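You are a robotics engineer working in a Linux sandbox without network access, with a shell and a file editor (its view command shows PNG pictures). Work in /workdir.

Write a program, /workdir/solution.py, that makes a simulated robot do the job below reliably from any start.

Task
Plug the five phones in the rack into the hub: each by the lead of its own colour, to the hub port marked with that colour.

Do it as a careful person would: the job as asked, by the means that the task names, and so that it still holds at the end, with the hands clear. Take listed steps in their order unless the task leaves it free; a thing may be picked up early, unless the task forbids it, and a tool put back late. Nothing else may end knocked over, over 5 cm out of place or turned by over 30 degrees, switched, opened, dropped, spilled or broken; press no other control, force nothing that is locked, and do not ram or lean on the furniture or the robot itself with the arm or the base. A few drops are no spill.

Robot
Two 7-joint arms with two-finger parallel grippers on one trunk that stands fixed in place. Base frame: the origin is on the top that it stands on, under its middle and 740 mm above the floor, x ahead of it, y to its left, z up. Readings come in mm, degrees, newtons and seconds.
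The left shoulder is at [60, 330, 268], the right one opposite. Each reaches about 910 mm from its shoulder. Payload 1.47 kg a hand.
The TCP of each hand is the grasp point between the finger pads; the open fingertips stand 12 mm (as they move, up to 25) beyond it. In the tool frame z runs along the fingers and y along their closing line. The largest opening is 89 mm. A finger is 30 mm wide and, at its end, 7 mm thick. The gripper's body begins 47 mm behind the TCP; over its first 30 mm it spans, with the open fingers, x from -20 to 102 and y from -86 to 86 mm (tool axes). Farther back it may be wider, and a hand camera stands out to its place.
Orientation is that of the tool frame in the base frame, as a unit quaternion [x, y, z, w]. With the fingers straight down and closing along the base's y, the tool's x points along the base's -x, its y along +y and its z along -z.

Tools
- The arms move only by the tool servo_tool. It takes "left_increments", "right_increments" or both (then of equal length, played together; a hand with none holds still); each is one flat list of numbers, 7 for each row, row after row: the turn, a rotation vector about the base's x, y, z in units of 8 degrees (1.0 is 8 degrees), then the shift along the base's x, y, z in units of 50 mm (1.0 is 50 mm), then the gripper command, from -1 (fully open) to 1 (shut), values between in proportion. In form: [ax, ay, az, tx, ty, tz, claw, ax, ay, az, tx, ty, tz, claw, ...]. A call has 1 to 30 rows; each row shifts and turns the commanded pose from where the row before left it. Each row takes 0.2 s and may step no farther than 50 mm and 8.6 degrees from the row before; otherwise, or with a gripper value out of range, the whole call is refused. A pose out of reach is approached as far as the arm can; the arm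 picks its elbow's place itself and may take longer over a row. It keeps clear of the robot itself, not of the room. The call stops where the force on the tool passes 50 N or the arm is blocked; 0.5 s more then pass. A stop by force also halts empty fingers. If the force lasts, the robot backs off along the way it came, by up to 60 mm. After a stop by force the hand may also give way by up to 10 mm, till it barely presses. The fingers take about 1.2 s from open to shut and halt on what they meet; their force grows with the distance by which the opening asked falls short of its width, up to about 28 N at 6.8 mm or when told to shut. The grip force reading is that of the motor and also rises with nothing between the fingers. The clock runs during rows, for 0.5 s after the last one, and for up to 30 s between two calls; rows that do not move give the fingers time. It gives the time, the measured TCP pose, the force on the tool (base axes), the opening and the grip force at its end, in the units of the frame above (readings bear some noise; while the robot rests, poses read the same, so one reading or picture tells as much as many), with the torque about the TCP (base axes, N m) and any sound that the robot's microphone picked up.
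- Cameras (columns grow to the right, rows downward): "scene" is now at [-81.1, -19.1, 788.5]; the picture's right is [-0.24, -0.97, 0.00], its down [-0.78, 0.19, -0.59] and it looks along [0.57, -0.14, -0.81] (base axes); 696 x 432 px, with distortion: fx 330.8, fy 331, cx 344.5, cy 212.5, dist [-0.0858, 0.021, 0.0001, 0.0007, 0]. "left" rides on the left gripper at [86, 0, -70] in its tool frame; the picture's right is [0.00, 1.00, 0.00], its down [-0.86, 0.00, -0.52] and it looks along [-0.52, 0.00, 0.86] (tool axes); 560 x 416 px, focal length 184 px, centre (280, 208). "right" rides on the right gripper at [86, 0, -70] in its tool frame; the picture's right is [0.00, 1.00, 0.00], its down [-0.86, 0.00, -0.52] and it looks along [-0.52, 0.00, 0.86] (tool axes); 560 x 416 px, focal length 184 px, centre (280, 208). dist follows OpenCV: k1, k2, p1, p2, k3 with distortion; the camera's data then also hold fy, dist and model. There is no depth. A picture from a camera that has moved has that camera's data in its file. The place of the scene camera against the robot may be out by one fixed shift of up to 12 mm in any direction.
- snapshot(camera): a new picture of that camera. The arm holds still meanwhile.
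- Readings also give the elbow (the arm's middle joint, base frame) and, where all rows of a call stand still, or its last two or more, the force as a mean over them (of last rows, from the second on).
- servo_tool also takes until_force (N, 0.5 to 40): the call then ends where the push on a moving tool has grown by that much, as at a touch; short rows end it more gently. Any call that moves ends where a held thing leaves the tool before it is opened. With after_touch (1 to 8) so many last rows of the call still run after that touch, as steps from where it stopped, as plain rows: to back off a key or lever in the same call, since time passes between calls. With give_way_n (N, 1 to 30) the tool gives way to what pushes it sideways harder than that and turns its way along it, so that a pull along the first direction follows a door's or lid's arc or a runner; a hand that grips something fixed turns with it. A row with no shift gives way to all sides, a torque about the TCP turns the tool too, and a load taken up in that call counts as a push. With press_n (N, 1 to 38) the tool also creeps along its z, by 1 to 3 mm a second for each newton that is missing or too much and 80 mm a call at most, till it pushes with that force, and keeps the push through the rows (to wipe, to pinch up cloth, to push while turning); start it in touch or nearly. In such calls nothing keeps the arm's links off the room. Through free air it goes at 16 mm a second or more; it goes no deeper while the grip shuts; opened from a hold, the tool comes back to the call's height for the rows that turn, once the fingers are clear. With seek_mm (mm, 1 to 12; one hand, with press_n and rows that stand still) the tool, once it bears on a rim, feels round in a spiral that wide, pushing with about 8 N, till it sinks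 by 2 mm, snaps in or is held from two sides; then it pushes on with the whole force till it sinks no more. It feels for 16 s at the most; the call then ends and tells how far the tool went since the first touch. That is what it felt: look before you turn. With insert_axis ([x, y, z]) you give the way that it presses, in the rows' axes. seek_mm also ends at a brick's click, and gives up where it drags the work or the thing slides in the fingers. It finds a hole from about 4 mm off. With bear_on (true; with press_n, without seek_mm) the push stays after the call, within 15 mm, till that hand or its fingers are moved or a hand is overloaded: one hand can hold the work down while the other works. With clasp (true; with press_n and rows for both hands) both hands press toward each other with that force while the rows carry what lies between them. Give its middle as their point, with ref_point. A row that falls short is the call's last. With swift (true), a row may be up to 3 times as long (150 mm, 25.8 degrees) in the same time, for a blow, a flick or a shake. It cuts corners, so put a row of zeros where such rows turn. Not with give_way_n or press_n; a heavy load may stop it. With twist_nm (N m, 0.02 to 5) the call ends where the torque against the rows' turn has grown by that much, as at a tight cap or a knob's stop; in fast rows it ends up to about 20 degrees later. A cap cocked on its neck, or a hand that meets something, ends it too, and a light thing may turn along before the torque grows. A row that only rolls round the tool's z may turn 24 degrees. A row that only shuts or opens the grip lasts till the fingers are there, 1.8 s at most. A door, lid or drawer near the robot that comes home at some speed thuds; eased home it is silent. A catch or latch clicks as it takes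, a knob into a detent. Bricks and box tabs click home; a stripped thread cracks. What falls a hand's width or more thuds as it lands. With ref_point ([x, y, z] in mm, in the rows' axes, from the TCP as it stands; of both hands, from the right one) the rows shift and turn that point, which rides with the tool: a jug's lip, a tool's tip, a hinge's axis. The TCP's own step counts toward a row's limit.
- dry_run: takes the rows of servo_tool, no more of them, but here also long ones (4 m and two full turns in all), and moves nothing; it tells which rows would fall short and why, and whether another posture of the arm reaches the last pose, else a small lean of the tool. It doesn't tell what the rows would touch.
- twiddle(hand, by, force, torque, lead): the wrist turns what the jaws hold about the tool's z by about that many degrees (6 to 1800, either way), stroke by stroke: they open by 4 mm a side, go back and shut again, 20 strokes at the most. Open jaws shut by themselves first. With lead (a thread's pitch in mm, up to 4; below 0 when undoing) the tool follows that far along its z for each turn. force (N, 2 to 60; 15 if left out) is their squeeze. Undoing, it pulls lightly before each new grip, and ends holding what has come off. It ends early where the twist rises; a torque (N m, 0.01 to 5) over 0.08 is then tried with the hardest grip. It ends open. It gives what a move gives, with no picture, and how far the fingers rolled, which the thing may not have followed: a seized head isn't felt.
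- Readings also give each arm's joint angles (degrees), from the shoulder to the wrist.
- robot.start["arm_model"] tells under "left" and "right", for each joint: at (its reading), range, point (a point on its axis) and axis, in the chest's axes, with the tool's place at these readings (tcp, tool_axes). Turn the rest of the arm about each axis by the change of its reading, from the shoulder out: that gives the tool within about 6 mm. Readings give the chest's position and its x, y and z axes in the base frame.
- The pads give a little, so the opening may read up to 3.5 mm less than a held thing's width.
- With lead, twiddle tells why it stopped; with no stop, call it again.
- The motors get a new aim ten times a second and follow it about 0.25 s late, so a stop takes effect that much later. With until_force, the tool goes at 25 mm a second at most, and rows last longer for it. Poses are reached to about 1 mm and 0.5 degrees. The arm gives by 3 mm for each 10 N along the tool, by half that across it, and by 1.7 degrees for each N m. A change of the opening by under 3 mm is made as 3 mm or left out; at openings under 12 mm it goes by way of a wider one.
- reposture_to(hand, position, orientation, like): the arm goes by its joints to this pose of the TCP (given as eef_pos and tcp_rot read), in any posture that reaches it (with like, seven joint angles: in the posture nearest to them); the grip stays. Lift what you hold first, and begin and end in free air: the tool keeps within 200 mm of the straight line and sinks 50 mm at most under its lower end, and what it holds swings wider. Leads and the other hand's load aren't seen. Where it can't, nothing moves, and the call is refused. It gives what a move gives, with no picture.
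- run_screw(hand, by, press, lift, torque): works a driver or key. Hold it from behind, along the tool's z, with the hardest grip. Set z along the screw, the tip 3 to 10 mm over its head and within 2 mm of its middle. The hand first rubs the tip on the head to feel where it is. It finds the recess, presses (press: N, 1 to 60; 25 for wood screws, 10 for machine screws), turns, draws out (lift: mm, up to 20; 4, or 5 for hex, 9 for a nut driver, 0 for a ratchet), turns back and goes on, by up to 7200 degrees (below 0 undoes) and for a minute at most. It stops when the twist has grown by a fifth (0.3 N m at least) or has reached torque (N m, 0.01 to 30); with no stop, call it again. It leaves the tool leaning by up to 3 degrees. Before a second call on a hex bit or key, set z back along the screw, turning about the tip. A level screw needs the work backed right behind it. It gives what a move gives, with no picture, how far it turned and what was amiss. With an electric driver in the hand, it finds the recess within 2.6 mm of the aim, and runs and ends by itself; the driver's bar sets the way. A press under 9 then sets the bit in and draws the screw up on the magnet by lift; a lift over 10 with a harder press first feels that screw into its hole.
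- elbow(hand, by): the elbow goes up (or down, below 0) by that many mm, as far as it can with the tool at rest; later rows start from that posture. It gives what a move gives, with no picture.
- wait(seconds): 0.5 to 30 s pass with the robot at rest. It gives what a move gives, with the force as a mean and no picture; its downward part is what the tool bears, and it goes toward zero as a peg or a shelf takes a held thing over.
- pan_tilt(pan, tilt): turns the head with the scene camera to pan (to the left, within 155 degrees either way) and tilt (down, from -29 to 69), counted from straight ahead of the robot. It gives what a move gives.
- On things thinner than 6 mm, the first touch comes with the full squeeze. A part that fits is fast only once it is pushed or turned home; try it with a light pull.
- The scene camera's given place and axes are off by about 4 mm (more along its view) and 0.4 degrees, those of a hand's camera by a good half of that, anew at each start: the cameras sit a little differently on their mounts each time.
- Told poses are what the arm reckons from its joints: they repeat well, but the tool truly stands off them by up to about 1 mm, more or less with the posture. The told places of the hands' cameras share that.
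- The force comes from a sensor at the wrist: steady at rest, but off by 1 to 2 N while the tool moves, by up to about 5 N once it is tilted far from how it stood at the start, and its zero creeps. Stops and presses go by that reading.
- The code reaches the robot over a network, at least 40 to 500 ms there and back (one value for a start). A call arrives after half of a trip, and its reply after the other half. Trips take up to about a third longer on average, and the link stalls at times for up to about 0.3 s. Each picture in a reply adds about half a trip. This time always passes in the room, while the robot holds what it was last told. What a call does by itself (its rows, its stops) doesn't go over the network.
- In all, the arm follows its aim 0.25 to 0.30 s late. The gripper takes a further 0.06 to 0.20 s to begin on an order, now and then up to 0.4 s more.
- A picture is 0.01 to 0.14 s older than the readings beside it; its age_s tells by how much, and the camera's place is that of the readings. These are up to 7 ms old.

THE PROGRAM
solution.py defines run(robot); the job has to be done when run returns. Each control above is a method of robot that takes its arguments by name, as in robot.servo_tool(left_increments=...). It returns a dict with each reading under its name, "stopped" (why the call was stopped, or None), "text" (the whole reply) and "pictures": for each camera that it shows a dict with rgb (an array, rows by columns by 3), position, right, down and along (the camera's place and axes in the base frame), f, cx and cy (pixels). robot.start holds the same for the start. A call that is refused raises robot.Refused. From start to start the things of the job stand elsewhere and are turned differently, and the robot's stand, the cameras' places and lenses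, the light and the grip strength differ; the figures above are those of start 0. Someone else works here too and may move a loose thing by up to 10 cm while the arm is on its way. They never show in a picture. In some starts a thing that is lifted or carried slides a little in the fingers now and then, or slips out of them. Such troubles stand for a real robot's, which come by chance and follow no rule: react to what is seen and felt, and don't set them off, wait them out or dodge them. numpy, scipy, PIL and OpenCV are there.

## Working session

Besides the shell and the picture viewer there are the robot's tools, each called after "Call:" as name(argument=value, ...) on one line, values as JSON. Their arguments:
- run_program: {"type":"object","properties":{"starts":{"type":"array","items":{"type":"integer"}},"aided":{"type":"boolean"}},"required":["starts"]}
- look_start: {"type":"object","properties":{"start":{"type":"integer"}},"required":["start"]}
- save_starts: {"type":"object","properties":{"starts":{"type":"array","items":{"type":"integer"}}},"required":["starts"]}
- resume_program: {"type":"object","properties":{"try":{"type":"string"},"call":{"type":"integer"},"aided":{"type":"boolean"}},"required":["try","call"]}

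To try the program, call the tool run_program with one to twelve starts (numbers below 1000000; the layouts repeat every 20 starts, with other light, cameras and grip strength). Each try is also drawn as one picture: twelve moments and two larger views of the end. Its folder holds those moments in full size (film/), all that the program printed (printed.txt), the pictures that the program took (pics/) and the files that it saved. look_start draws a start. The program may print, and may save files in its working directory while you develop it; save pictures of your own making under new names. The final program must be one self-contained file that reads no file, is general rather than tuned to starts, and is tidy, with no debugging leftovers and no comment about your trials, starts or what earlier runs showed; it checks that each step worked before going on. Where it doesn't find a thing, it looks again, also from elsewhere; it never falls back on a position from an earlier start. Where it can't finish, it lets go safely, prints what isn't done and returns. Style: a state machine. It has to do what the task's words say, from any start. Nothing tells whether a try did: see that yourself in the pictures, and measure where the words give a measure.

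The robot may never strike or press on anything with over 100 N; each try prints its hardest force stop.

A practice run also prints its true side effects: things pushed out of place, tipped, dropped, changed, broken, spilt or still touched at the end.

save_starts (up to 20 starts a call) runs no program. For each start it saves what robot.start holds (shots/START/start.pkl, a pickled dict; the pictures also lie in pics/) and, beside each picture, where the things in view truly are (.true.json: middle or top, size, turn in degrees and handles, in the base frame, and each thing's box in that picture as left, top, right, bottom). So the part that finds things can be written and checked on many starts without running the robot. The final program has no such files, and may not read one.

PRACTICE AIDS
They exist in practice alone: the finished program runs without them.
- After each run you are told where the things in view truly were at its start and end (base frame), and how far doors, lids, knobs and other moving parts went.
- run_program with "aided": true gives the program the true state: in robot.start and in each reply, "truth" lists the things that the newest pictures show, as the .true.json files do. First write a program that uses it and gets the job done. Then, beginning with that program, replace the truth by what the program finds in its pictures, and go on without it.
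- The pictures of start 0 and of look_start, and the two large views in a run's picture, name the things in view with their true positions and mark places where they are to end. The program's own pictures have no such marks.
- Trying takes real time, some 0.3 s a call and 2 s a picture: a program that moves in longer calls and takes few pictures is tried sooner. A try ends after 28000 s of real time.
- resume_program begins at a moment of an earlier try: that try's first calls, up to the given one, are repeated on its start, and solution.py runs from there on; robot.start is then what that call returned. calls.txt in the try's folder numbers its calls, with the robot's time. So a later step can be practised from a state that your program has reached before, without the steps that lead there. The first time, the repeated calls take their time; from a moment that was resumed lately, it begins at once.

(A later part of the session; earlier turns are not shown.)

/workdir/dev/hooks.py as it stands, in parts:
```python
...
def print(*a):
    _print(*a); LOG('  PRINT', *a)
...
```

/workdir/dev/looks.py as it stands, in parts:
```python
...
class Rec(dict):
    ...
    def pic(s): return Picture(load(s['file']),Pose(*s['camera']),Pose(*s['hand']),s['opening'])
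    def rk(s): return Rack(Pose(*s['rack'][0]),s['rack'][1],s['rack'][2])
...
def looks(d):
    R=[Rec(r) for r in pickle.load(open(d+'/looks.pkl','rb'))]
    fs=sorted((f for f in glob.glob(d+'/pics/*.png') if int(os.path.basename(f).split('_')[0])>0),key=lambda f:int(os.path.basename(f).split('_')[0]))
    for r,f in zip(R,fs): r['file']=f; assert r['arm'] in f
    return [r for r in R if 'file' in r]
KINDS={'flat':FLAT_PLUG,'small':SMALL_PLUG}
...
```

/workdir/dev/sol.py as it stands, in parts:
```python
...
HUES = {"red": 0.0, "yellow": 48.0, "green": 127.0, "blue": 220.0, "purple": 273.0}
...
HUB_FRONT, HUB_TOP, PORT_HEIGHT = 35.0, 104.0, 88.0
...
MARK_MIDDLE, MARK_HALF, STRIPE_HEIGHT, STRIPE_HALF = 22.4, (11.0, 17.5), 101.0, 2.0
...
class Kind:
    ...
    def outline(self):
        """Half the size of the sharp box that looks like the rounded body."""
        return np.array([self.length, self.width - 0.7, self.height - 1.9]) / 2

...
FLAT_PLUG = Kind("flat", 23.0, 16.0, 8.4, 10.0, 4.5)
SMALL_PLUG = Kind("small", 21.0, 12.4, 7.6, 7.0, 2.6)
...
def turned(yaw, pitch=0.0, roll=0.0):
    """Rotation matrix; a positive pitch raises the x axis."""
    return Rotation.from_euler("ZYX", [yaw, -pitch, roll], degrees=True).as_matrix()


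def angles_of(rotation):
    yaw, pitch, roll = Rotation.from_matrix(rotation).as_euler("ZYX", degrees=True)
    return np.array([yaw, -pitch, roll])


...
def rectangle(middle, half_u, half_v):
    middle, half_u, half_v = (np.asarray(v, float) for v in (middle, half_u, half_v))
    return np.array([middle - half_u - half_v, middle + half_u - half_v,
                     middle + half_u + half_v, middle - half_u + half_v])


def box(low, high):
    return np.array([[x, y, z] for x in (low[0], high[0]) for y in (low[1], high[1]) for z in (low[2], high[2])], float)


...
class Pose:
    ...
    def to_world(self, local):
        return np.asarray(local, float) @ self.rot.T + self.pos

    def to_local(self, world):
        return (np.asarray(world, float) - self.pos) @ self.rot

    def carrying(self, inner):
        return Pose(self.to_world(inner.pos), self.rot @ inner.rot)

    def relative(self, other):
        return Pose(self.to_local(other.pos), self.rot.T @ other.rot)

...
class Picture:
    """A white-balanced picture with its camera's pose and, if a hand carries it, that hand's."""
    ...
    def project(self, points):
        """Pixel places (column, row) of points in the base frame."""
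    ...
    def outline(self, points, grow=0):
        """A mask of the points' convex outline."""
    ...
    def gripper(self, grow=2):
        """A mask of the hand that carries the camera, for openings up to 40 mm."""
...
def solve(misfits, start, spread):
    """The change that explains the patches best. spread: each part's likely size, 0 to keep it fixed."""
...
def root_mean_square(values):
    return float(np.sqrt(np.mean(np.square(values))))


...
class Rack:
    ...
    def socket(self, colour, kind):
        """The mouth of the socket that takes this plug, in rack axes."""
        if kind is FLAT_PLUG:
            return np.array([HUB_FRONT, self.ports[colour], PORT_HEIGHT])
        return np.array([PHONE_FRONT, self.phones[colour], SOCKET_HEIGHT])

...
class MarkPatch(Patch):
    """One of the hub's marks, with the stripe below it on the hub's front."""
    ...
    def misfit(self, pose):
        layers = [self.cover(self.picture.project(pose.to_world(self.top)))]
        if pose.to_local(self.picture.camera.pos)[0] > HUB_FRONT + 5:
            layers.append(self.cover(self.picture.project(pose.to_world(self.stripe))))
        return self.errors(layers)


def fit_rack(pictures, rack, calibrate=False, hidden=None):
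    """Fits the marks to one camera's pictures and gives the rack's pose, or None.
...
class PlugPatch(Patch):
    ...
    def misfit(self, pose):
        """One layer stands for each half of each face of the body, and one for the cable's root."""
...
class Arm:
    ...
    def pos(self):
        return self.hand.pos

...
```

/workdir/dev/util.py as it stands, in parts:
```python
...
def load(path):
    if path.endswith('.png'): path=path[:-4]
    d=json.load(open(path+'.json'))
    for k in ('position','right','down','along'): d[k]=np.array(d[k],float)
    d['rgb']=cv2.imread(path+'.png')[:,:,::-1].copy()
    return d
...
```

View /workdir/runs/032_start118/film.png

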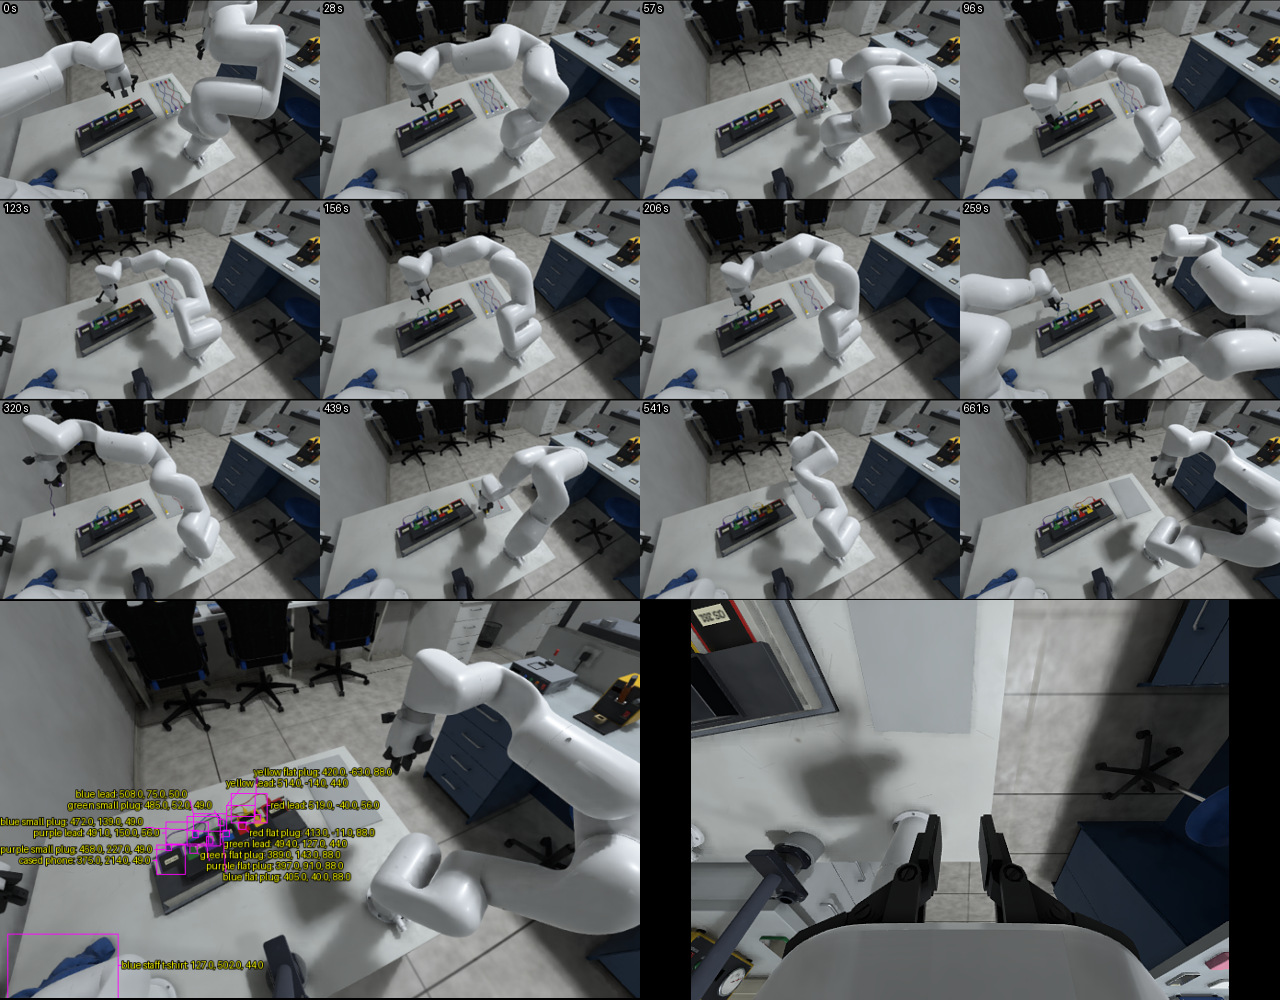

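```bash
cd /workdir; sed -i 's/if rest.startswith(.rack.):/if rest.startswith("rack [") :/' dev/summ.py; python dev/summ.py 032 | cut -c1-260; grep -n "rack\|seated?" runs/032_start114/log.txt | cut -c1-160 | head -50; grep "seated? red" runs/032_start118/log.txt; ls runs/032_start118/pics | tail -12
```

```text
032_start112 721s gf:15 gs:18 bf:13 bs:20 pf:17 ps:13 yf:22 ys:22 rf:17 rs:20 | rack [(374.6, 87.1, 4.36)] [(374.6, 87.1, 4.36)]
      311:PUT_DOWN yellow flat
032_start113 850s gf:15 gs:18 bf:15 bs:13 pf:20 ps:15 yf:14 ys:14 rf:23(x2,25) rs:16 | rack [(363.4, 121.9, 4.62)] [(363.4, 121.9, 4.62)]
032_start114 783s gf:14(x4,15) gs:14 bf:17 bs:14 pf:14 ps:14 yf:16(x4,16) ys:30(x4,30) rf:30(x3,32) rs:18 | rack [(297.1, 9.2, 14.2)] [(297.1, 9.2, 14.2)]
032_start115 620s gf:13 gs:15 bf:14 bs:16 pf:16 ps:14 yf:16 ys:16 rf:16 rs:14 | rack [(359.1, 35.5, 0.66)] [(359.1, 35.5, 0.66)]
032_start116 684s gf:17 gs:14 bf:17 bs:16 pf:21 ps:15 yf:14 ys:19 rf:16 rs:16 | rack [(358.0, 126.4, 10.91)] [(358.0, 126.4, 10.91)]
032_start117 787s gf:23 gs:19 bf:17 bs:17 pf:15 ps:21 yf:17 ys:15 rf:17 rs:22 | rack [(332.0, 48.3, 0.4)] [(332.0, 48.3, 0.4)]
032_start118 661s gf:15 gs:15 bf:13 bs:14 pf:14 ps:16 yf:16 ys:18 rf:21 rs:15 | rack [(363.3, 33.9, 8.79)] [(363.3, 33.9, 8.79)]
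032_start119 716s gf:13 gs:13(x2,13) bf:16 bs:18 pf:13 ps:17 yf:14 ys:14 rf:18 rs:17 | rack [(303.9, 102.3, -1.64)] [(303.9, 102.3, -1.64)]
032_start120 644s gf:20 gs:15 bf:13 bs:14(x2,14) pf:17 ps:16 yf:14 ys:15 rf:16 rs:14 | rack [(334.0, 61.0, 4.88)] [(334.0, 61.0, 4.88)]
032_start121 730s gf:15 gs:14 bf:14 bs:14 pf:21 ps:14 yf:16 ys:16 rf:14 rs:15 | rack [(363.7, 121.4, -10.32)] [(363.7, 121.4, -10.32)]
032_start122 644s gf:14 gs:16 bf:17 bs:15 pf:17 ps:14 yf:16 ys:21 rf:15 rs:15 | rack [(342.4, 128.6, -6.78)] [(342.4, 128.6, -6.78)]
032_start124 719s gf:14 gs:14 bf:17 bs:23 pf:22 ps:15 yf:15 ys:17 rf:16 rs:15 | rack [(375.6, 127.2, 14.97)] [(375.6, 127.2, 14.97)]
2:[10 18s]    rack [297.2  10.1   0. ] [14  0  0] 13.52 [81.2 -1.4 68. ] None
3:[21 39s]    rack [297.1   9.2   0. ] [14  0  0] 14.20 [83.6 -3.3 67. ] None
20:[98 126s]    seated? green flat True [ 1.1 -0.7  0. ] 0.10 true None
33:[140 179s]    seated? green small True [0.4 1.2 0. ] 0.07 true None
46:[185 245s]    seated? blue flat True [0.5 0.4 0. ] 0.09 true None
59:[227 299s]    seated? blue small True [ 0.6 -0.4  0. ] 0.08 true None
72:[275 360s]    seated? purple flat True [-0.   1.3  0. ] 0.08 true None
85:[314 409s]    seated? purple small True [ 1.  -1.1  0. ] 0.07 true None
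95:[341 449s]    rack MOVED? True [293.5  11.4] 14.89
102:[391 494s]    rack MOVED? True [293.5  11.4] 14.89
103:[391 494s]    seated? yellow flat True [ 1.1 -3.6  0. ] 0.14 true None
105:[401 506s]    rack resurveyed [296.4   9.6] 14.31
121:[485 599s]    seated? yellow small True [ 0.6 -0.1  0. ] 0.17 true None
131:[511 644s]    rack MOVED? True [293.6  10.5] 14.87
137:[572 699s]    rack MOVED? True [293.6  10.5] 14.87
138:[572 699s]    seated? red flat True [ 1.6 -1.8  0. ] 0.14 true None
140:[582 712s]    rack resurveyed [295.3   9.8] 14.36
153:[625 766s]    rack MOVED? True [291.6  11.5] 14.66
154:[625 766s]    seated? red small True [ 1.9 -3.9  0. ] 0.06 true None
156:[627 768s]    rack MOVED? True [291.6  11.5] 14.66
157:[627 768s]    seated? yellow flat True [ 1.5 -2.8  0. ] 0.14 true None
158:[627 768s]    seated? yellow small True [ 3.2 -3.2  0. ] 0.26 true None
159:[627 768s]    seated? red small False [ 1.6 -4.4  0. ] 0.07 true None
160:[629 770s]    rack MOVED? True [291.6  11.5] 14.66
161:[629 770s]    seated? red small False [ 1.6 -4.1  0. ] 0.06 true None
162:[631 771s]    rack MOVED? True [291.6  11.5] 14.66
163:[631 771s]    seated? red small False [ 1.7 -5.3  0. ] 0.06 true None
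164:[633 773s]    rack MOVED? True [291.6  11.5] 14.66
165:[633 773s]    seated? red small True [ 1.5 -3.3  0. ] 0.05 true None
166:[636 779s]    rack MOVED? True [295.3   9.6] 13.42
167:[636 779s]    seated? green small True [0. 0. 0.] 0.07 true None
168:[636 779s]    seated? blue flat True [-0.6 -1.2  0. ] 0.10 true None
169:[636 779s]    seated? purple flat True [-0.1 -0.5  0. ] 0.10 true None
170:[636 779s]    seated? red flat True [-0.4 -0.9  0. ] 0.08 true None
171:[638 781s]    rack MOVED? True [295.3   9.6] 13.42
172:[638 781s]    seated? green flat True [-0.9  0.4  0. ] 0.09 true None
173:[638 781s]    seated? blue small True [-0.3 -0.2  0. ] 0.06 true None
174:[638 781s]    seated? purple small True [-0.9 -0.   0. ] 0.04 true None
[418 595s]    seated? red flat True [-0.1 -0.4  0. ] 0.06 true None
[461 648s]    seated? red small True [-0.2 -1.1  0. ] 0.04 true None
[463 650s]    seated? red small True [-0.7 -1.1  0. ] 0.04 true None
[466 656s]    seated? red flat True [-1.2 -1.6  0. ] 0.09 true None
476_right.json
476_right.png
487_right.json
487_right.png
508_right.json
508_right.png
510_right.json
510_right.png
513_left.json
513_left.png
515_left.json
515_left.png
```

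```bash
cd /workdir; cat dev/looks.py; cat > dev/t42.py <<'EOF'
from looks import *
import sys
d='/workdir/runs/032_start114'
L=looks(d)
cal=[r for r in L if 'circle_hub' in r.where]
print([(r.n,r.arm) for r in cal])
import cv2
ims=[]
for r in cal[4:8]:
    p=r.picture(); ims.append(np.asarray(p.data['rgb']))
    print(r.n,p.hand.pos.round(),angles_of(p.hand.rot).round())
cv2.imwrite('/workdir/tmp/a.png',np.vstack([np.hstack(ims[:2]),np.hstack(ims[2:])])[...,::-1])
EOF
cd dev; python t42.py
```

```text
"""looks(run_dir) -> list of records with .pic() giving the calibrated Picture"""
import sys,glob,pickle,os; sys.path.insert(0,'/workdir/dev')
from sol import *
from util import load
np.set_printoptions(precision=1, suppress=True, linewidth=220)
class Rec(dict):
    __getattr__=dict.__getitem__
    def pic(s): return Picture(load(s['file']),Pose(*s['camera']),Pose(*s['hand']),s['opening'])
    def rk(s): return Rack(Pose(*s['rack'][0]),s['rack'][1],s['rack'][2])
    def true(s,colour,kind):
        t=s['truth'].get(f'{colour} {kind.name} plug')
        if not t: return None
        R=turned(t['yaw']-90,90-t['tilt']); return Pose(np.array(t['centre'])+R[:,0]*kind.tip/2,R)
def looks(d):
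    R=[Rec(r) for r in pickle.load(open(d+'/looks.pkl','rb'))]
    fs=sorted((f for f in glob.glob(d+'/pics/*.png') if int(os.path.basename(f).split('_')[0])>0),key=lambda f:int(os.path.basename(f).split('_')[0]))
    for r,f in zip(R,fs): r['file']=f; assert r['arm'] in f
    return [r for r in R if 'file' in r]
KINDS={'flat':FLAT_PLUG,'small':SMALL_PLUG}
def ps(p): return 'None' if p is None else f'{p.pos} {angles_of(p.rot).round().astype(int)}'
[(2, 'left'), (4, 'left'), (7, 'left'), (10, 'left'), (13, 'right'), (15, 'right'), (18, 'right'), (21, 'right'), (393, 'right'), (395, 'right'), (398, 'right'), (401, 'right'), (574, 'right'), (576, 'right'), (579, 'right'), (582, 'right')]Traceback (most recent call last):
  File "/workdir/dev/t42.py", line 10, in <module>
    p=r.picture(); ims.append(np.asarray(p.data['rgb']))
      ^^^^^^^^^
KeyError: 'picture'
```

```bash
cd /workdir/dev; sed -i 's/r.picture()/r.pic()/' t42.py; python t42.py
```

```text
[(2, 'left'), (4, 'left'), (7, 'left'), (10, 'left'), (13, 'right'), (15, 'right'), (18, 'right'), (21, 'right'), (393, 'right'), (395, 'right'), (398, 'right'), (401, 'right'), (574, 'right'), (576, 'right'), (579, 'right'), (582, 'right')]
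13 [298.  10. 260.] [14. -0.  0.]
15 [330.  -2. 191.] [115.   0.   0.]
18 [379.  32. 159.] [15.  0.  0.]
21 [311.  33. 169.] [-60.  -0.   0.]
```

View /workdir/tmp/a.png

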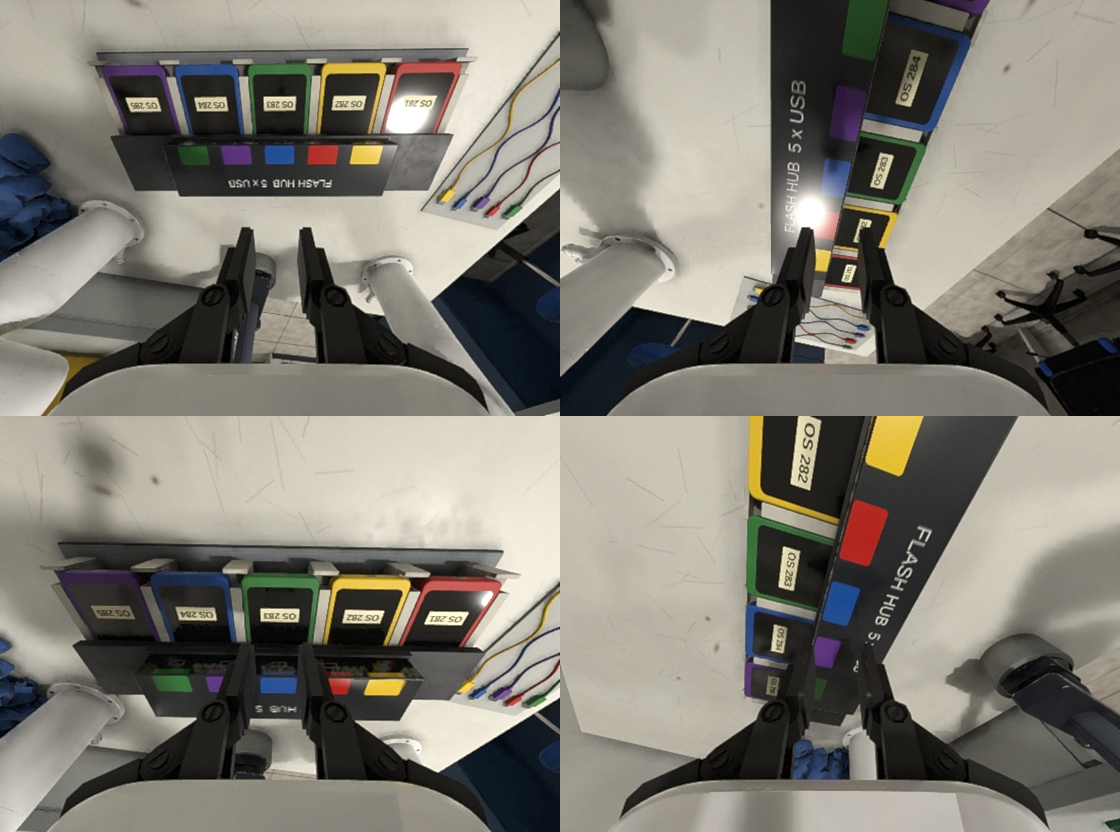

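```bash
cd /workdir/dev; cat > t42.py <<'EOF'
from looks import *
import sys, sol
d='/workdir/runs/032_start114'
L=looks(d)
cal=[r for r in L if 'circle_hub' in r.where]
rack=L[-1].rk()
def raw(r):
    data=load(r['file']); return Picture(data,None,Pose(*r['hand']),r['opening'])
for name,idx in (('left',[0,1,2,3]),('right',[4,5,6,7]),('right-2',[4,6,7]),('right b',[8,9,10,11]),('right c',[12,13,14,15])):
    pics=[raw(cal[i]) for i in idx]
    told=pics[0].hand.relative(pics[0].camera)
    pose=fit_rack(pics,rack,calibrate=True)
    lens=pics[0].hand.relative(pics[0].camera)
    print(name,pose.pos[:2],round(pose.yaw,2),'lens',lens.pos-told.pos,Rotation.from_matrix(told.rot.T@lens.rot).as_rotvec(degrees=True).round(2).tolist())
    for p in pics:
        out=[]
        for c,b in rack.ports.items():
            m=MarkPatch(p,c,pose,b,3,p.gripper(6))
            if m.shows: out.append(f'{c[0]}{len(m.values)}:{root_mean_square(m.misfit(pose)):.2f}')
        q=fit_rack([p],replace(rack,pose=pose))
        print('   ',' '.join(out),None if q is None else (q.pos[:2]-pose.pos[:2],round(q.yaw-pose.yaw,2)))
EOF
python t42.py
```

```text
left [296.9  10.1] 13.76 lens [-4.4 -1.  -1.8] [-0.01, 0.07, 0.07]
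    r1051:0.09 y1008:0.09 g1062:0.06 b1046:0.09 p1044:0.08 (array([0. , 0.1]), -0.03)
    r2389:0.06 y2512:0.05 b1544:0.07 p664:0.06 (array([-0.1, -0. ]), 0.08)
    y899:0.10 g981:0.10 b674:0.12 (array([0.4, 0.2]), -0.1)
    r898:0.36 y338:0.06 g3043:0.05 b1749:0.18 p2884:0.06 (array([ 0., -0.]), 0.01)
right [297.8   8.8] 14.06 lens [-2.4 -2.9 -3.6] [-0.36, -0.34, -0.16]
    r1012:0.07 y1014:0.11 g987:0.07 b1012:0.08 p1010:0.08 (array([-0.2,  0.1]), -0.07)
    r837:0.34 y325:0.15 g2812:0.05 b1540:0.07 p2353:0.06 (array([ 0.4, -0. ]), 0.25)
    r190:0.12 y1069:0.11 g1025:0.11 b653:0.13 (array([0.5, 0.2]), -0.08)
    r2868:0.06 y3117:0.07 b1802:0.06 p694:0.05 (array([0.1, 0. ]), -0.06)
right-2 [297.6   8.9] 13.83 lens [-2.6 -3.5 -3.4] [-0.35, -0.49, -0.05]
    r1014:0.07 y1014:0.10 g987:0.08 b1012:0.08 p996:0.08 (array([-0.1, -0. ]), 0.02)
    r188:0.11 y1069:0.11 g995:0.10 b649:0.13 (array([0.4, 0.1]), 0.07)
    r2868:0.06 y3102:0.06 g145:0.12 b1768:0.06 p735:0.04 (array([-0., -0.]), 0.0)
right b [297.2   9.6] 14.49 lens [-2.1 -2.9 -5.2] [-0.34, -0.3, -0.32]
    r1017:0.08 y1036:0.12 g1016:0.10 b993:0.14 p993:0.11 (array([ 0.2, -0. ]), -0.13)
    r955:0.23 y443:0.28 g2777:0.07 b1557:0.17 p2428:0.15 (array([ 0.1, -0. ]), 0.1)
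    r291:0.08 y1086:0.09 g1071:0.10 b651:0.10 p113:0.17 (array([0.2, 0. ]), 0.11)
    r3019:0.06 y2972:0.07 b1822:0.14 p610:0.07 (array([0.1, 0.1]), -0.08)
right c [296.2   9.7] 14.38 lens [-2.  -2.6 -5.4] [-0.35, -0.21, -0.23]
    r1003:0.14 y991:0.15 g1003:0.11 b993:0.14 p993:0.11 (array([0.2, 0.1]), -0.1)
    r954:0.36 y413:0.28 g2662:0.06 b1545:0.18 p2442:0.16 (array([ 0.2, -0. ]), 0.17)
    r219:0.09 y1069:0.09 g1080:0.09 b658:0.10 p137:0.15 (array([0.1, 0. ]), 0.07)
    r2910:0.08 y3106:0.10 b1761:0.11 p685:0.08 (array([0.1, 0.1]), -0.09)
```

```bash
cd /workdir/dev; sed -n 86,156p ../runs/032_start114/log.txt | grep -v probe | cut -c1-170; cat > t43.py <<'EOF'
from looks import *
d='/workdir/runs/032_start114'
L=looks(d); rack=[r for r in L if r.n>22][0].rk()
ims=[]
for r in L:
    if r.n in (341,391,625,636):
        p=r.pic(); im=np.asarray(p.data['rgb']).copy(); im=cv2.resize(im,None,fx=2,fy=2,interpolation=cv2.INTER_CUBIC)
        for c,b in rack.ports.items():
            q=p.project(rack.pose.to_world(rectangle((MARK_MIDDLE, b, HUB_TOP), (MARK_HALF[0], 0, 0), (0, MARK_HALF[1], 0))))
            cv2.polylines(im,[np.round((q*2+0.5)*16).astype(np.int32)],True,(255,255,255),1,cv2.LINE_AA,4)
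        ims.append(im[150:650,:1120])
cv2.imwrite('/workdir/tmp/a.png',cv2.resize(np.vstack([np.hstack(ims[:2]),np.hstack(ims[2:])])[...,::-1],None,fx=0.8,fy=0.8))
EOF
python t43.py
```

```text
[314 409s] FIND yellow flat l [316.3 196.4 169.5] [ 77 -46 -46 154 -35  66  72]
[320 416s]    plug flat [ 296.1 -319.4   14.5] [ 0 11 -3] 0.05 true None other [ 571.3 -322.6   13.9] [180   1   1]
[320 416s] INSPECT yellow flat r [ 450.1 -250.7  310. ] [  5 -16   6 120   2  76  10]
[329 426s]    plug flat [ 295.5 -320.3   10.5] [-1  0  0] 0.06 true None other [ 571.3 -322.6   13.9] [180   1   1]
[329 426s] GRIP yellow flat r [ 301.3 -320.6   55.3] [  1 -25   2 174   2  31   2]
[335 434s]    held [ -7.4   0.  -21.2] [0 0 0] 15.8 True 0.9
[335 434s] CARRY yellow flat r [ 302.5 -320.5   50.7] [  1 -24   2 174   2  29   2]
[335 434s]    landing [ 196.5 -281.3    0. ] -37.79776805849335
[340 449s] AIM yellow flat r [409.5 -69.9 164.9] [  7  -2  29 130   2  52  21]
[341 449s]    rack MOVED? True [293.5  11.4] 14.89
[342 451s] PUSH yellow flat r [401.1 -67.5 108.2] [  8   4  30 135  -3  42  25]
[386 489s] RELEASE yellow flat r [374.2 -77.  109.2] [  9  -2  30 141   2  41  23]
[391 494s]    rack MOVED? True [293.5  11.4] 14.89
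[391 494s]    seated? yellow flat True [ 1.1 -3.6  0. ] 0.14 true None
[391 494s] RESURVEY yellow small r [305.6 -93.4 169.7] [ 13 -24  30 147  14  55  17]
[401 506s]    rack resurveyed [296.4   9.6] 14.31
[401 506s] FIND yellow small r [307.5  33.3 168.9] [ 26  -2  29 129   1  52 115]
[405 512s]    plug small [ 572.1 -194.4    2. ] [125  -4   2] 0.05 true None other None
[405 512s] INSPECT yellow small r [ 536.6 -146.6  209.4] [ 12   9   9 110  -2  62  22]
[413 523s]    plug small [ 572.7 -194.4    6.1] [124   0  14] 0.08 true None other None
[413 523s] GRIP yellow small r [ 569.8 -189.3   50.7] [   3   26   13  114   -8   40 -103]
[419 531s]    held [ -8.5   0.  -22.8] [0 0 0] 13.0 True 0.9
[419 531s] CARRY yellow small r [ 570.  -185.8   48.4] [   4   27   13  114   -9   41 -102]
[421 540s] AIM yellow small r [468.9 -37.5  71.7] [ 31  19   4 120  -2  40  23]
[423 541s]    socket (np.float64(-0.25), 0.7)
[423 541s] PUSH yellow small r [475.7 -35.7  71.6] [ 31  20   4 119  -2  41  23]
[480 594s] RELEASE yellow small r [448.6 -41.9  69.8] [ 32  16   5 126  -2  38  24]
[485 599s]    seated? yellow small True [ 0.6 -0.1  0. ] 0.17 true None
[485 599s] FIND red flat r [381.2 -59.5 170.3] [ 32  -5   8 133   1  52  25]
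[489 604s]    plug flat [ 562.4 -436.8   14.1] [180  -4   1] 0.04 true None other [ 285.8 -433.7   13.1] [ 0 16 -3]
[489 604s] INSPECT red flat r [ 440.6 -366.3  310.5] [ 15 -20 -17 122  -6  77   0]
[498 617s]    plug flat [ 563.6 -437.4   10.8] [179   2   5] 0.08 true None other [ 285.8 -433.7   13.1] [ 0 16 -3]
[498 617s] GRIP red flat r [ 558.1 -438.2   56.5] [ 12  24 -25 119  16  40 158]
[505 626s]    held [ -7.    0.  -20.8] [0 1 0] 15.8 True 0.9
[505 626s] CARRY red flat r [ 556.1 -437.2   51.2] [ 12  24 -25 119  17  40 157]
[505 626s]    landing [ 196.5 -229.3    0. ] -37.693014042563775
[510 644s] AIM red flat r [395.1 -18.6 162.2] [ 34   2   9 126  -1  52  30]
[511 644s]    rack MOVED? True [293.6  10.5] 14.87
[512 646s] PUSH red flat r [388.2 -18.5 108.6] [ 34   7   9 129   0  44  29]
[567 694s] RELEASE red flat r [360.3 -26.9 109.5] [ 35   2  10 136  -1  42  31]
[572 699s]    rack MOVED? True [293.6  10.5] 14.87
[572 699s]    seated? red flat True [ 1.6 -1.8  0. ] 0.14 true None
[572 699s] RESURVEY red small r [291.9 -43.3 169.8] [ 37 -16  13 143   4  52  32]
[582 712s]    rack resurveyed [295.3   9.8] 14.36
[582 712s] FIND red small r [307.6  32.7 170.7] [ 44  -2  12 129   0  53 115]
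[586 717s]    plug small [ 560.3 -148.5    4.4] [118   5   1] 0.05 true None other None
[586 717s] INSPECT red small r [522.6 -92.6 209.8] [ 35  10  -8 107   1  62  26]
[594 729s]    plug small [ 561.3 -149.1    6.9] [118   7   7] 0.07 true None other None
[594 729s] GRIP red small r [ 559.2 -143.8   51.9] [ 23  26  -2 114   2  40 -98]
[602 739s]    held [ -8.7  -0.  -20.6] [0 2 0] 12.2 True 0.9
[602 739s] CARRY red small r [ 558.  -144.2   48.3] [ 22  26  -2 114   1  40 -98]
[604 748s] AIM red small r [ 489.7 -120.3   69.6] [ 41  17 -16 124   8  42   6]
[606 749s]    socket (np.float64(-0.75), 0.7)
[606 749s] PUSH red small r [ 497.7 -120.7   69.3] [ 41  18 -16 122   8  43   5]
[620 762s] RELEASE red small r [ 470.1 -127.6   69.7] [ 42  14 -16 129   6  40   7]
[625 766s]    rack MOVED? True [291.6  11.5] 14.66
[625 766s]    seated? red small True [ 1.9 -3.9  0. ] 0.06 true None
[625 766s] REVIEW  r [ 401.3 -144.4  169.7] [ 42 -11 -14 139  -4  52  17]
[627 768s]    rack MOVED? True [291.6  11.5] 14.66
```

View /workdir/tmp/a.png

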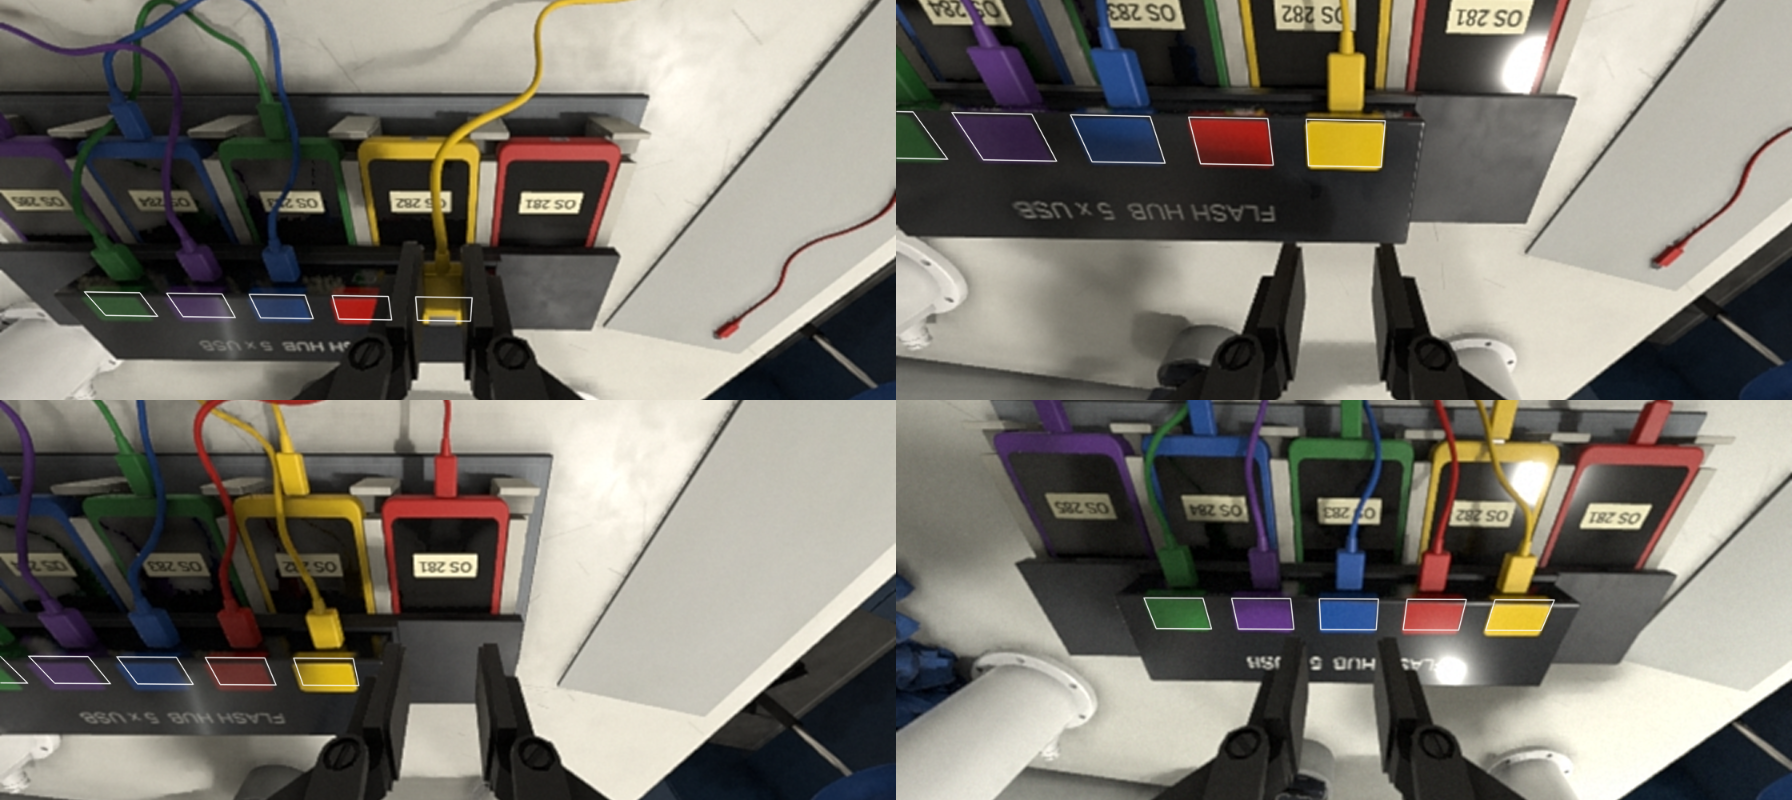

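```bash
cd /workdir/dev; nproc; cat > t44.py <<'EOF'
from looks import *
import sol, sys
from multiprocessing import Pool
def fit_z(pictures, rack, hidden, zs):
    spread=np.array([30,30,10,zs]); change=np.zeros(4)
    def pose_at(c): return Pose(rack.pose.pos+(c[0],c[1],c[3]),turned(rack.pose.yaw+c[2]))
    def misfits(c):
        pose=pose_at(c); return [p.misfit(pose) for p in patches]
    for margin in (8,3):
        patches=[]
        for picture in pictures:
            mask=picture.gripper(2)|(False if hidden is None else hidden)
            patches+=[MarkPatch(picture,c,pose_at(change),b,margin,mask) for c,b in rack.ports.items()]
        patches=[p for p in patches if p.shows]
        if len(patches)<2: return None
        change=solve(misfits,change,spread)
        matched=sum(root_mean_square(m)<0.2 for m in misfits(change))
    return pose_at(change) if matched>=max(2,0.5*len(patches)) else None
def one(d):
    L=looks(d); last=max(r.n for r in L[:12] if 'calibrate' in r.where); rack=[r for r in L if r.n>last][0].rk(); out=[]
    for r in L:
        w=r.where[0]; hidden=None
        if w=='aim' and r.job[1]=='flat':
            p=r.pic(); hidden=p.outline(p.hand.carrying(Pose(*r.held[1])).to_world(box((-25,-9,-6),(40,9,6))),2)
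        elif w in('confirm_seat','review'): p=r.pic()
        else: continue
        row=[]
        for zs in (0,2):
            q=fit_z([p],rack,hidden,zs)
            if q is None: row.append(None); continue
            S=[rack.socket(c,k) for c in HUES for k in (FLAT_PLUG,SMALL_PLUG)]
            here,there=rack.pose.to_world(S),q.to_world(S); e=np.linalg.norm((there-here)[:,:2],axis=1); dist=np.linalg.norm(here-p.camera.pos,axis=1)
            own=rack.pose.to_local(q.to_world(rack.socket(r.job[0],KINDS[r.job[1]])))-rack.socket(r.job[0],KINDS[r.job[1]]) if r.job else np.zeros(3)
            row.append(((e/dist).max()*100,own[0],own[1],q.pos[2]))
        out.append((d.split('/')[-1],r.n,w,r.arm,r.job,row))
    return out
if __name__=='__main__':
    ds=[d for a in sys.argv[1:] for d in sorted(glob.glob(f'/workdir/runs/{a}_start*')) if os.path.exists(d+'/looks.pkl')]
    res=sum(Pool().map(one,ds),[]); pickle.dump(res,open('/workdir/tmp/t44.pkl','wb'))
    for w in('aim','confirm_seat','review'):
        for i in (0,1):
            v=np.array([x[5][i] for x in res if x[2]==w and x[5][i] is not None]); n=sum(x[2]==w for x in res)
            print(w,i,len(v),n,'pct',np.percentile(v[:,0],[50,90,99,100]).round(2).tolist(),'a sd',v[:,1].std().round(2),'b sd',v[:,2].std().round(2),'bmax',abs(v[:,2]).max().round(1),'z',v[:,3].mean().round(2),v[:,3].std().round(2))
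EOF
time python t44.py 028 032
```

```text
2
aim 0 120 120 pct [0.54, 0.93, 2.14, 2.46] a sd 0.76 b sd 0.66 bmax 3.4 z 0.0 0.0
aim 1 120 120 pct [0.49, 1.04, 1.58, 2.04] a sd 0.85 b sd 0.54 bmax 1.7 z 0.37 0.69
confirm_seat 0 242 242 pct [0.49, 1.01, 2.76, 3.1] a sd 0.74 b sd 0.76 bmax 4.5 z 0.0 0.0
confirm_seat 1 242 242 pct [0.48, 0.91, 1.47, 2.07] a sd 0.82 b sd 0.58 bmax 2.6 z 0.43 0.79
review 0 72 72 pct [0.61, 1.12, 1.86, 1.98] a sd 0.0 b sd 0.0 bmax 0.0 z 0.0 0.0
review 1 72 72 pct [0.56, 1.11, 1.66, 1.91] a sd 0.0 b sd 0.0 bmax 0.0 z 0.28 0.69
real	0m55.503s
user	1m49.243s
sys	0m0.403s
```

```bash
cd /workdir/dev; python - <<'EOF'
import pickle,numpy as np
np.set_printoptions(precision=2,suppress=True,linewidth=200)
P=pickle.load(open('/workdir/runs/032_start114/presses.pkl','rb'))
for p in P:
    if p['job'] in (('red','flat'),) or (p['job']==('yellow','small') and p['n']>450):
        print(p['n'],p['job'],p['ok'],p['nose']); print(p['tr'])
EOF
```

```text
461 ('yellow', 'small') False [-25.99   0.   -22.83]
[[-0.14  0.13 -3.23  2.35 -0.08 -4.8  -0.04 -0.12  0.    0.09 -0.15 -0.17 13.  ]
 [-0.58  0.03 -3.03  3.61  0.01 -3.6  -0.06 -0.13  0.    0.07 -0.26 -0.17 13.  ]
 [-1.4   0.03 -3.13  5.56  0.34 -2.8  -0.07 -0.11  0.    0.17 -0.39 -0.3  13.  ]
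 [-1.96 -0.13 -3.03  7.69 -0.21 -2.6  -0.06 -0.16  0.01  0.14 -0.62 -0.3  13.  ]
 [-2.47 -0.11 -2.93  9.29  0.   -1.8  -0.06 -0.19  0.    0.36 -0.76 -0.41 13.  ]
 [-2.5  -0.2  -2.83 12.3  -0.35 -3.   -0.07 -0.28  0.01  0.33 -0.99 -0.41 13.  ]
 [-2.79 -0.13 -2.73 14.46  0.03 -2.6  -0.06 -0.31  0.    0.3  -1.22 -0.53 13.  ]
 [-3.42 -0.17 -2.63 16.11  0.43 -2.   -0.06 -0.33 -0.01  0.38 -1.46 -0.53 13.  ]
 [-3.64 -0.22 -2.53 18.36  0.79 -1.7  -0.06 -0.37 -0.03  0.48 -1.59 -0.64 12.2 ]
 [-3.85 -0.27 -2.33 20.78 -0.66 -2.8  -0.09 -0.47 -0.01  0.44 -1.93 -0.64 12.2 ]
 [-3.98 -0.34 -2.23 23.01 -0.4  -2.6  -0.07 -0.5  -0.02  0.53 -2.17 -0.75 12.2 ]
 [-4.29 -0.36 -2.23 25.22  0.17 -2.2  -0.07 -0.54 -0.04  0.62 -2.3  -0.75 12.2 ]]
480 ('yellow', 'small') True [-25.99   0.   -22.83]
[[-1.08  0.88 -0.63  1.29  0.19  0.1  -0.02 -0.08  0.01  0.23 -0.86  0.06 12.2 ]
 [-1.98  0.59 -1.33  4.88  0.1  -1.9  -0.02 -0.16  0.    0.2  -1.09  0.06 12.2 ]
 [-2.57  0.33 -1.43  7.25  0.52 -2.5   0.02 -0.22 -0.01  0.21 -0.97 -0.17 12.2 ]
 [-2.25  0.35 -1.33  8.76 -0.07 -1.4  -0.01 -0.23  0.    0.18 -1.2  -0.17 12.2 ]
 [-2.79  0.28 -1.13 11.89  0.89 -3.   -0.01 -0.33 -0.02  0.27 -1.44 -0.28 12.2 ]
 [-3.8   0.34 -1.13 13.83  0.4  -2.4   0.01 -0.33  0.    0.26 -1.56 -0.28 12.2 ]
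 [-3.93  0.26 -0.93 16.98  0.62 -2.7   0.   -0.4   0.    0.43 -2.04 -0.28 12.2 ]
 [-4.02  0.29 -0.93 17.83 -0.11 -1.8  -0.02 -0.4   0.02  0.43 -2.04 -0.4  12.2 ]
 [-4.36  0.17 -0.73 20.77  1.31 -2.1   0.03 -0.52 -0.05  0.61 -2.41 -0.51 12.2 ]
 [-4.65  0.24 -0.63 24.69  0.51 -3.7   0.02 -0.62 -0.01  0.57 -2.75 -0.51 12.2 ]
 [-4.9   0.1  -1.03 25.91  0.41 -2.4   0.04 -0.63 -0.05  0.55 -2.86 -0.64 12.2 ]
 [-5.67  0.3  -0.93 28.23 -0.18 -2.7   0.04 -0.68 -0.05  0.64 -3.11 -0.75 12.2 ]
 [-5.77  0.32 -0.93 30.   -0.94 -2.3   0.03 -0.74 -0.03  0.72 -3.35 -0.75 12.2 ]
 [-7.61  0.38 -1.23 27.79 -1.1   0.8   0.01 -0.65 -0.01  0.74 -3.23 -0.64 12.2 ]]
528 ('red', 'flat') False [-28.99  -0.   -20.65]
[[ 0.38 -0.82 -1.45  1.66 -0.75 -2.4  -0.03 -0.12  0.02 -0.15  0.18  0.08 15.8 ]
 [-0.32 -0.74 -1.05  3.12 -0.72 -2.3  -0.02 -0.12  0.01 -0.21 -0.28  0.07 15.8 ]
 [-0.88 -0.9  -1.05  4.63 -0.09 -1.7   0.01 -0.14 -0.01 -0.12 -0.52  0.06 15.8 ]
 [-1.51 -0.94 -1.05  6.58  0.22 -2.3   0.   -0.18 -0.02 -0.04 -0.76 -0.05 15.8 ]
 [-1.97 -1.12 -0.95  9.73 -1.55 -1.5  -0.04 -0.25  0.02  0.04 -1.   -0.16 15.8 ]
 [-2.39 -1.53 -0.85 12.97 -0.65 -3.   -0.02 -0.32 -0.01  0.03 -1.12 -0.28 15.8 ]
 [-2.49 -1.51 -0.65 15.54 -0.3  -2.7  -0.02 -0.38  0.01  0.09 -1.47 -0.39 15.8 ]
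 [-2.61 -1.58 -0.55 17.53 -0.21 -2.4  -0.04 -0.42  0.03  0.19 -1.6  -0.39 15.8 ]
 [-3.41 -1.47 -0.25 19.48  0.11 -2.4  -0.1  -0.48  0.03  0.16 -1.83 -0.39 15.8 ]
 [-3.63 -1.51 -0.15 21.28  0.25 -1.6  -0.11 -0.52  0.03  0.25 -2.07 -0.39 15.8 ]
 [-4.16 -1.58 -0.05 25.12 -0.46 -1.5  -0.11 -0.59  0.06  0.33 -2.31 -0.51 15.8 ]]
546 ('red', 'flat') False [-28.99  -0.   -20.65]
[[ 0.49 -0.43 -0.45  4.43 -0.45 -3.2   0.   -0.16  0.    0.03 -1.12 -0.28 15.8 ]
 [-0.64 -0.76 -0.45  6.15 -0.6  -2.5  -0.03 -0.15  0.01  0.03 -1.12 -0.39 15.8 ]
 [-1.2  -0.92 -0.45  8.09 -1.11 -1.4  -0.06 -0.13  0.02  0.12 -1.25 -0.39 15.8 ]
 [-2.29 -1.14 -0.55  9.69 -0.92 -2.1  -0.04 -0.24  0.01  0.11 -1.36 -0.51 15.8 ]
 [-2.32 -1.24 -0.55 10.91 -0.62 -1.3  -0.03 -0.24  0.01  0.19 -1.6  -0.51 15.8 ]
 [-2.54 -1.29 -0.35 14.1  -1.47 -1.2  -0.08 -0.31  0.06  0.16 -1.83 -0.39 15.8 ]
 [-2.78 -1.43 -0.05 18.74  0.82 -4.2  -0.03 -0.5   0.01  0.33 -2.31 -0.62 15.8 ]
 [-2.85 -1.31 -0.05 18.84 -0.76 -1.   -0.08 -0.43  0.07  0.33 -2.31 -0.62 15.8 ]
 [-3.66 -1.61  0.15 21.8  -0.1  -2.   -0.09 -0.52  0.04  0.41 -2.56 -0.51 15.8 ]
 [-4.58 -1.57  0.35 24.48  0.23 -1.7  -0.08 -0.59  0.02  0.5  -2.8  -0.62 15.8 ]
 [-5.04 -1.76  0.55 25.93  0.25 -2.4  -0.08 -0.67  0.03  0.48 -2.91 -0.62 15.8 ]
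 [-5.16 -1.83  0.65 27.49 -0.88 -1.4  -0.14 -0.7   0.06  0.45 -3.14 -0.74 15.8 ]
 [-5.89 -1.84  0.85 32.06 -0.44 -1.9  -0.11 -0.76  0.04  0.63 -3.51 -0.85 15.8 ]]
567 ('red', 'flat') True [-28.99  -0.   -20.65]
[[ 0.52  0.08 -0.15  3.49 -0.51 -1.9  -0.03 -0.07 -0.01  0.06 -0.89 -0.28 15.8 ]
 [-0.49 -0.59  0.05  5.98 -0.86 -2.2  -0.02 -0.17  0.    0.03 -1.12 -0.39 15.8 ]
 [-1.24 -0.7  -0.05  7.74 -1.23 -1.1  -0.03 -0.2   0.01  0.12 -1.25 -0.39 15.8 ]
 [-1.85 -1.05 -0.05  8.83  0.14 -2.    0.   -0.23 -0.02  0.11 -1.36 -0.39 15.8 ]
 [-2.32 -1.24  0.05 10.78 -0.69 -1.2  -0.02 -0.26 -0.01  0.19 -1.6  -0.51 15.8 ]
 [-2.75 -1.33  0.05 14.41 -1.45 -1.6  -0.05 -0.35  0.03  0.16 -1.83 -0.51 15.8 ]
 [-3.63 -1.51  0.45 15.33  0.07 -2.5  -0.05 -0.41  0.01  0.25 -2.07 -0.51 15.8 ]
 [-3.97 -1.63  0.55 18.15  0.56 -2.2  -0.05 -0.46 -0.01  0.34 -2.2  -0.51 15.8 ]
 [-4.36 -1.53  0.65 21.44  0.1  -1.5  -0.08 -0.54  0.02  0.41 -2.56 -0.62 15.8 ]
 [-4.67 -1.55  0.75 23.42 -1.04 -2.4  -0.1  -0.6   0.04  0.4  -2.67 -0.62 15.8 ]
 [-5.38 -1.46  1.15 26.08  0.42 -2.3  -0.09 -0.64  0.    0.48 -2.91 -0.74 15.8 ]
 [-5.5  -1.53  1.15 27.81 -0.86 -1.4  -0.1  -0.68  0.03  0.45 -3.14 -0.74 15.8 ]
 [-8.07 -1.47  0.95 25.36 -0.73 -0.4  -0.12 -0.64  0.06  0.47 -3.02 -0.62 15.8 ]
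 [-8.29 -1.52  1.05 27.99 -0.19 -0.3  -0.13 -0.69  0.03  0.44 -3.25 -0.74 15.8 ]
 [-9.89 -1.71  1.35 29.95 -0.6  -1.1  -0.17 -0.78  0.06  0.52 -3.49 -0.74 15.8 ]]
```

```bash
cd /workdir/dev; python - <<'EOF'
import pickle,glob,numpy as np
np.set_printoptions(precision=2,suppress=True,linewidth=200)
rows=[]
for f in sorted(glob.glob('/workdir/runs/028_*/presses.pkl')+glob.glob('/workdir/runs/032_*/presses.pkl')):
    for p in pickle.load(open(f,'rb')):
        t=p['tr']
        if not p['ok'] or len(t)<3: continue
        # force before the snap: peak before the biggest forward jump
        j=np.argmin(np.diff(t[:,0])); pk=t[:j+1,3].max()
        i=t[:,3].argmax()
        rows.append((p['job'][1]=='flat',pk,t[i,3],t[0,10],t[i,10],t[i,9],t[i,11],(t[i,10]-t[0,10])/(t[i,3]-t[0,3]),t[i,2]-t[0,2]))
R=np.array(rows)
for k in (1,0):
    r=R[R[:,0]==k]; print('flat' if k else 'small',len(r))
    for n,c in zip('pk max pitch0 pitch roll yaw slope dz'.split(),r[:,1:].T): print('  ',n,np.percentile(c,[0,10,50,90,100]),'corr with pk',np.corrcoef(c,r[:,1])[0,1].round(2))
EOF
```

```text
flat 120
   pk [-0.22  8.85 13.34 21.19 28.11] corr with pk 1.0
   max [13.02 13.38 15.47 21.19 29.95] corr with pk 0.8
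   pitch0 [-1.13 -0.24  0.05  0.32  0.5 ] corr with pk -0.07
   pitch [-3.49 -1.66 -1.1  -0.8  -0.52] corr with pk -0.64
   roll [-0.32 -0.05  0.23  0.47  0.91] corr with pk 0.11
   yaw [-1.36 -0.93 -0.55 -0.22  0.03] corr with pk -0.5
   slope [-0.11 -0.09 -0.07 -0.05 -0.04] corr with pk -0.28
   dz [-0.6 -0.1  0.7  1.5  2.7] corr with pk 0.3
small 119
   pk [ 0.2   9.31 13.57 19.24 30.  ] corr with pk 1.0
   max [13.05 13.74 15.25 19.35 30.  ] corr with pk 0.84
   pitch0 [-0.86 -0.36 -0.06  0.17  0.44] corr with pk -0.07
   pitch [-3.35 -1.81 -1.38 -1.06 -0.79] corr with pk -0.67
   roll [-0.76 -0.31  0.14  0.45  0.72] corr with pk 0.0
   yaw [-1.01 -0.72 -0.24  0.36  0.63] corr with pk -0.13
   slope [-0.12 -0.11 -0.09 -0.08 -0.06] corr with pk -0.2
   dz [-0.3  0.5  0.9  1.6  3.4] corr with pk 0.03
```

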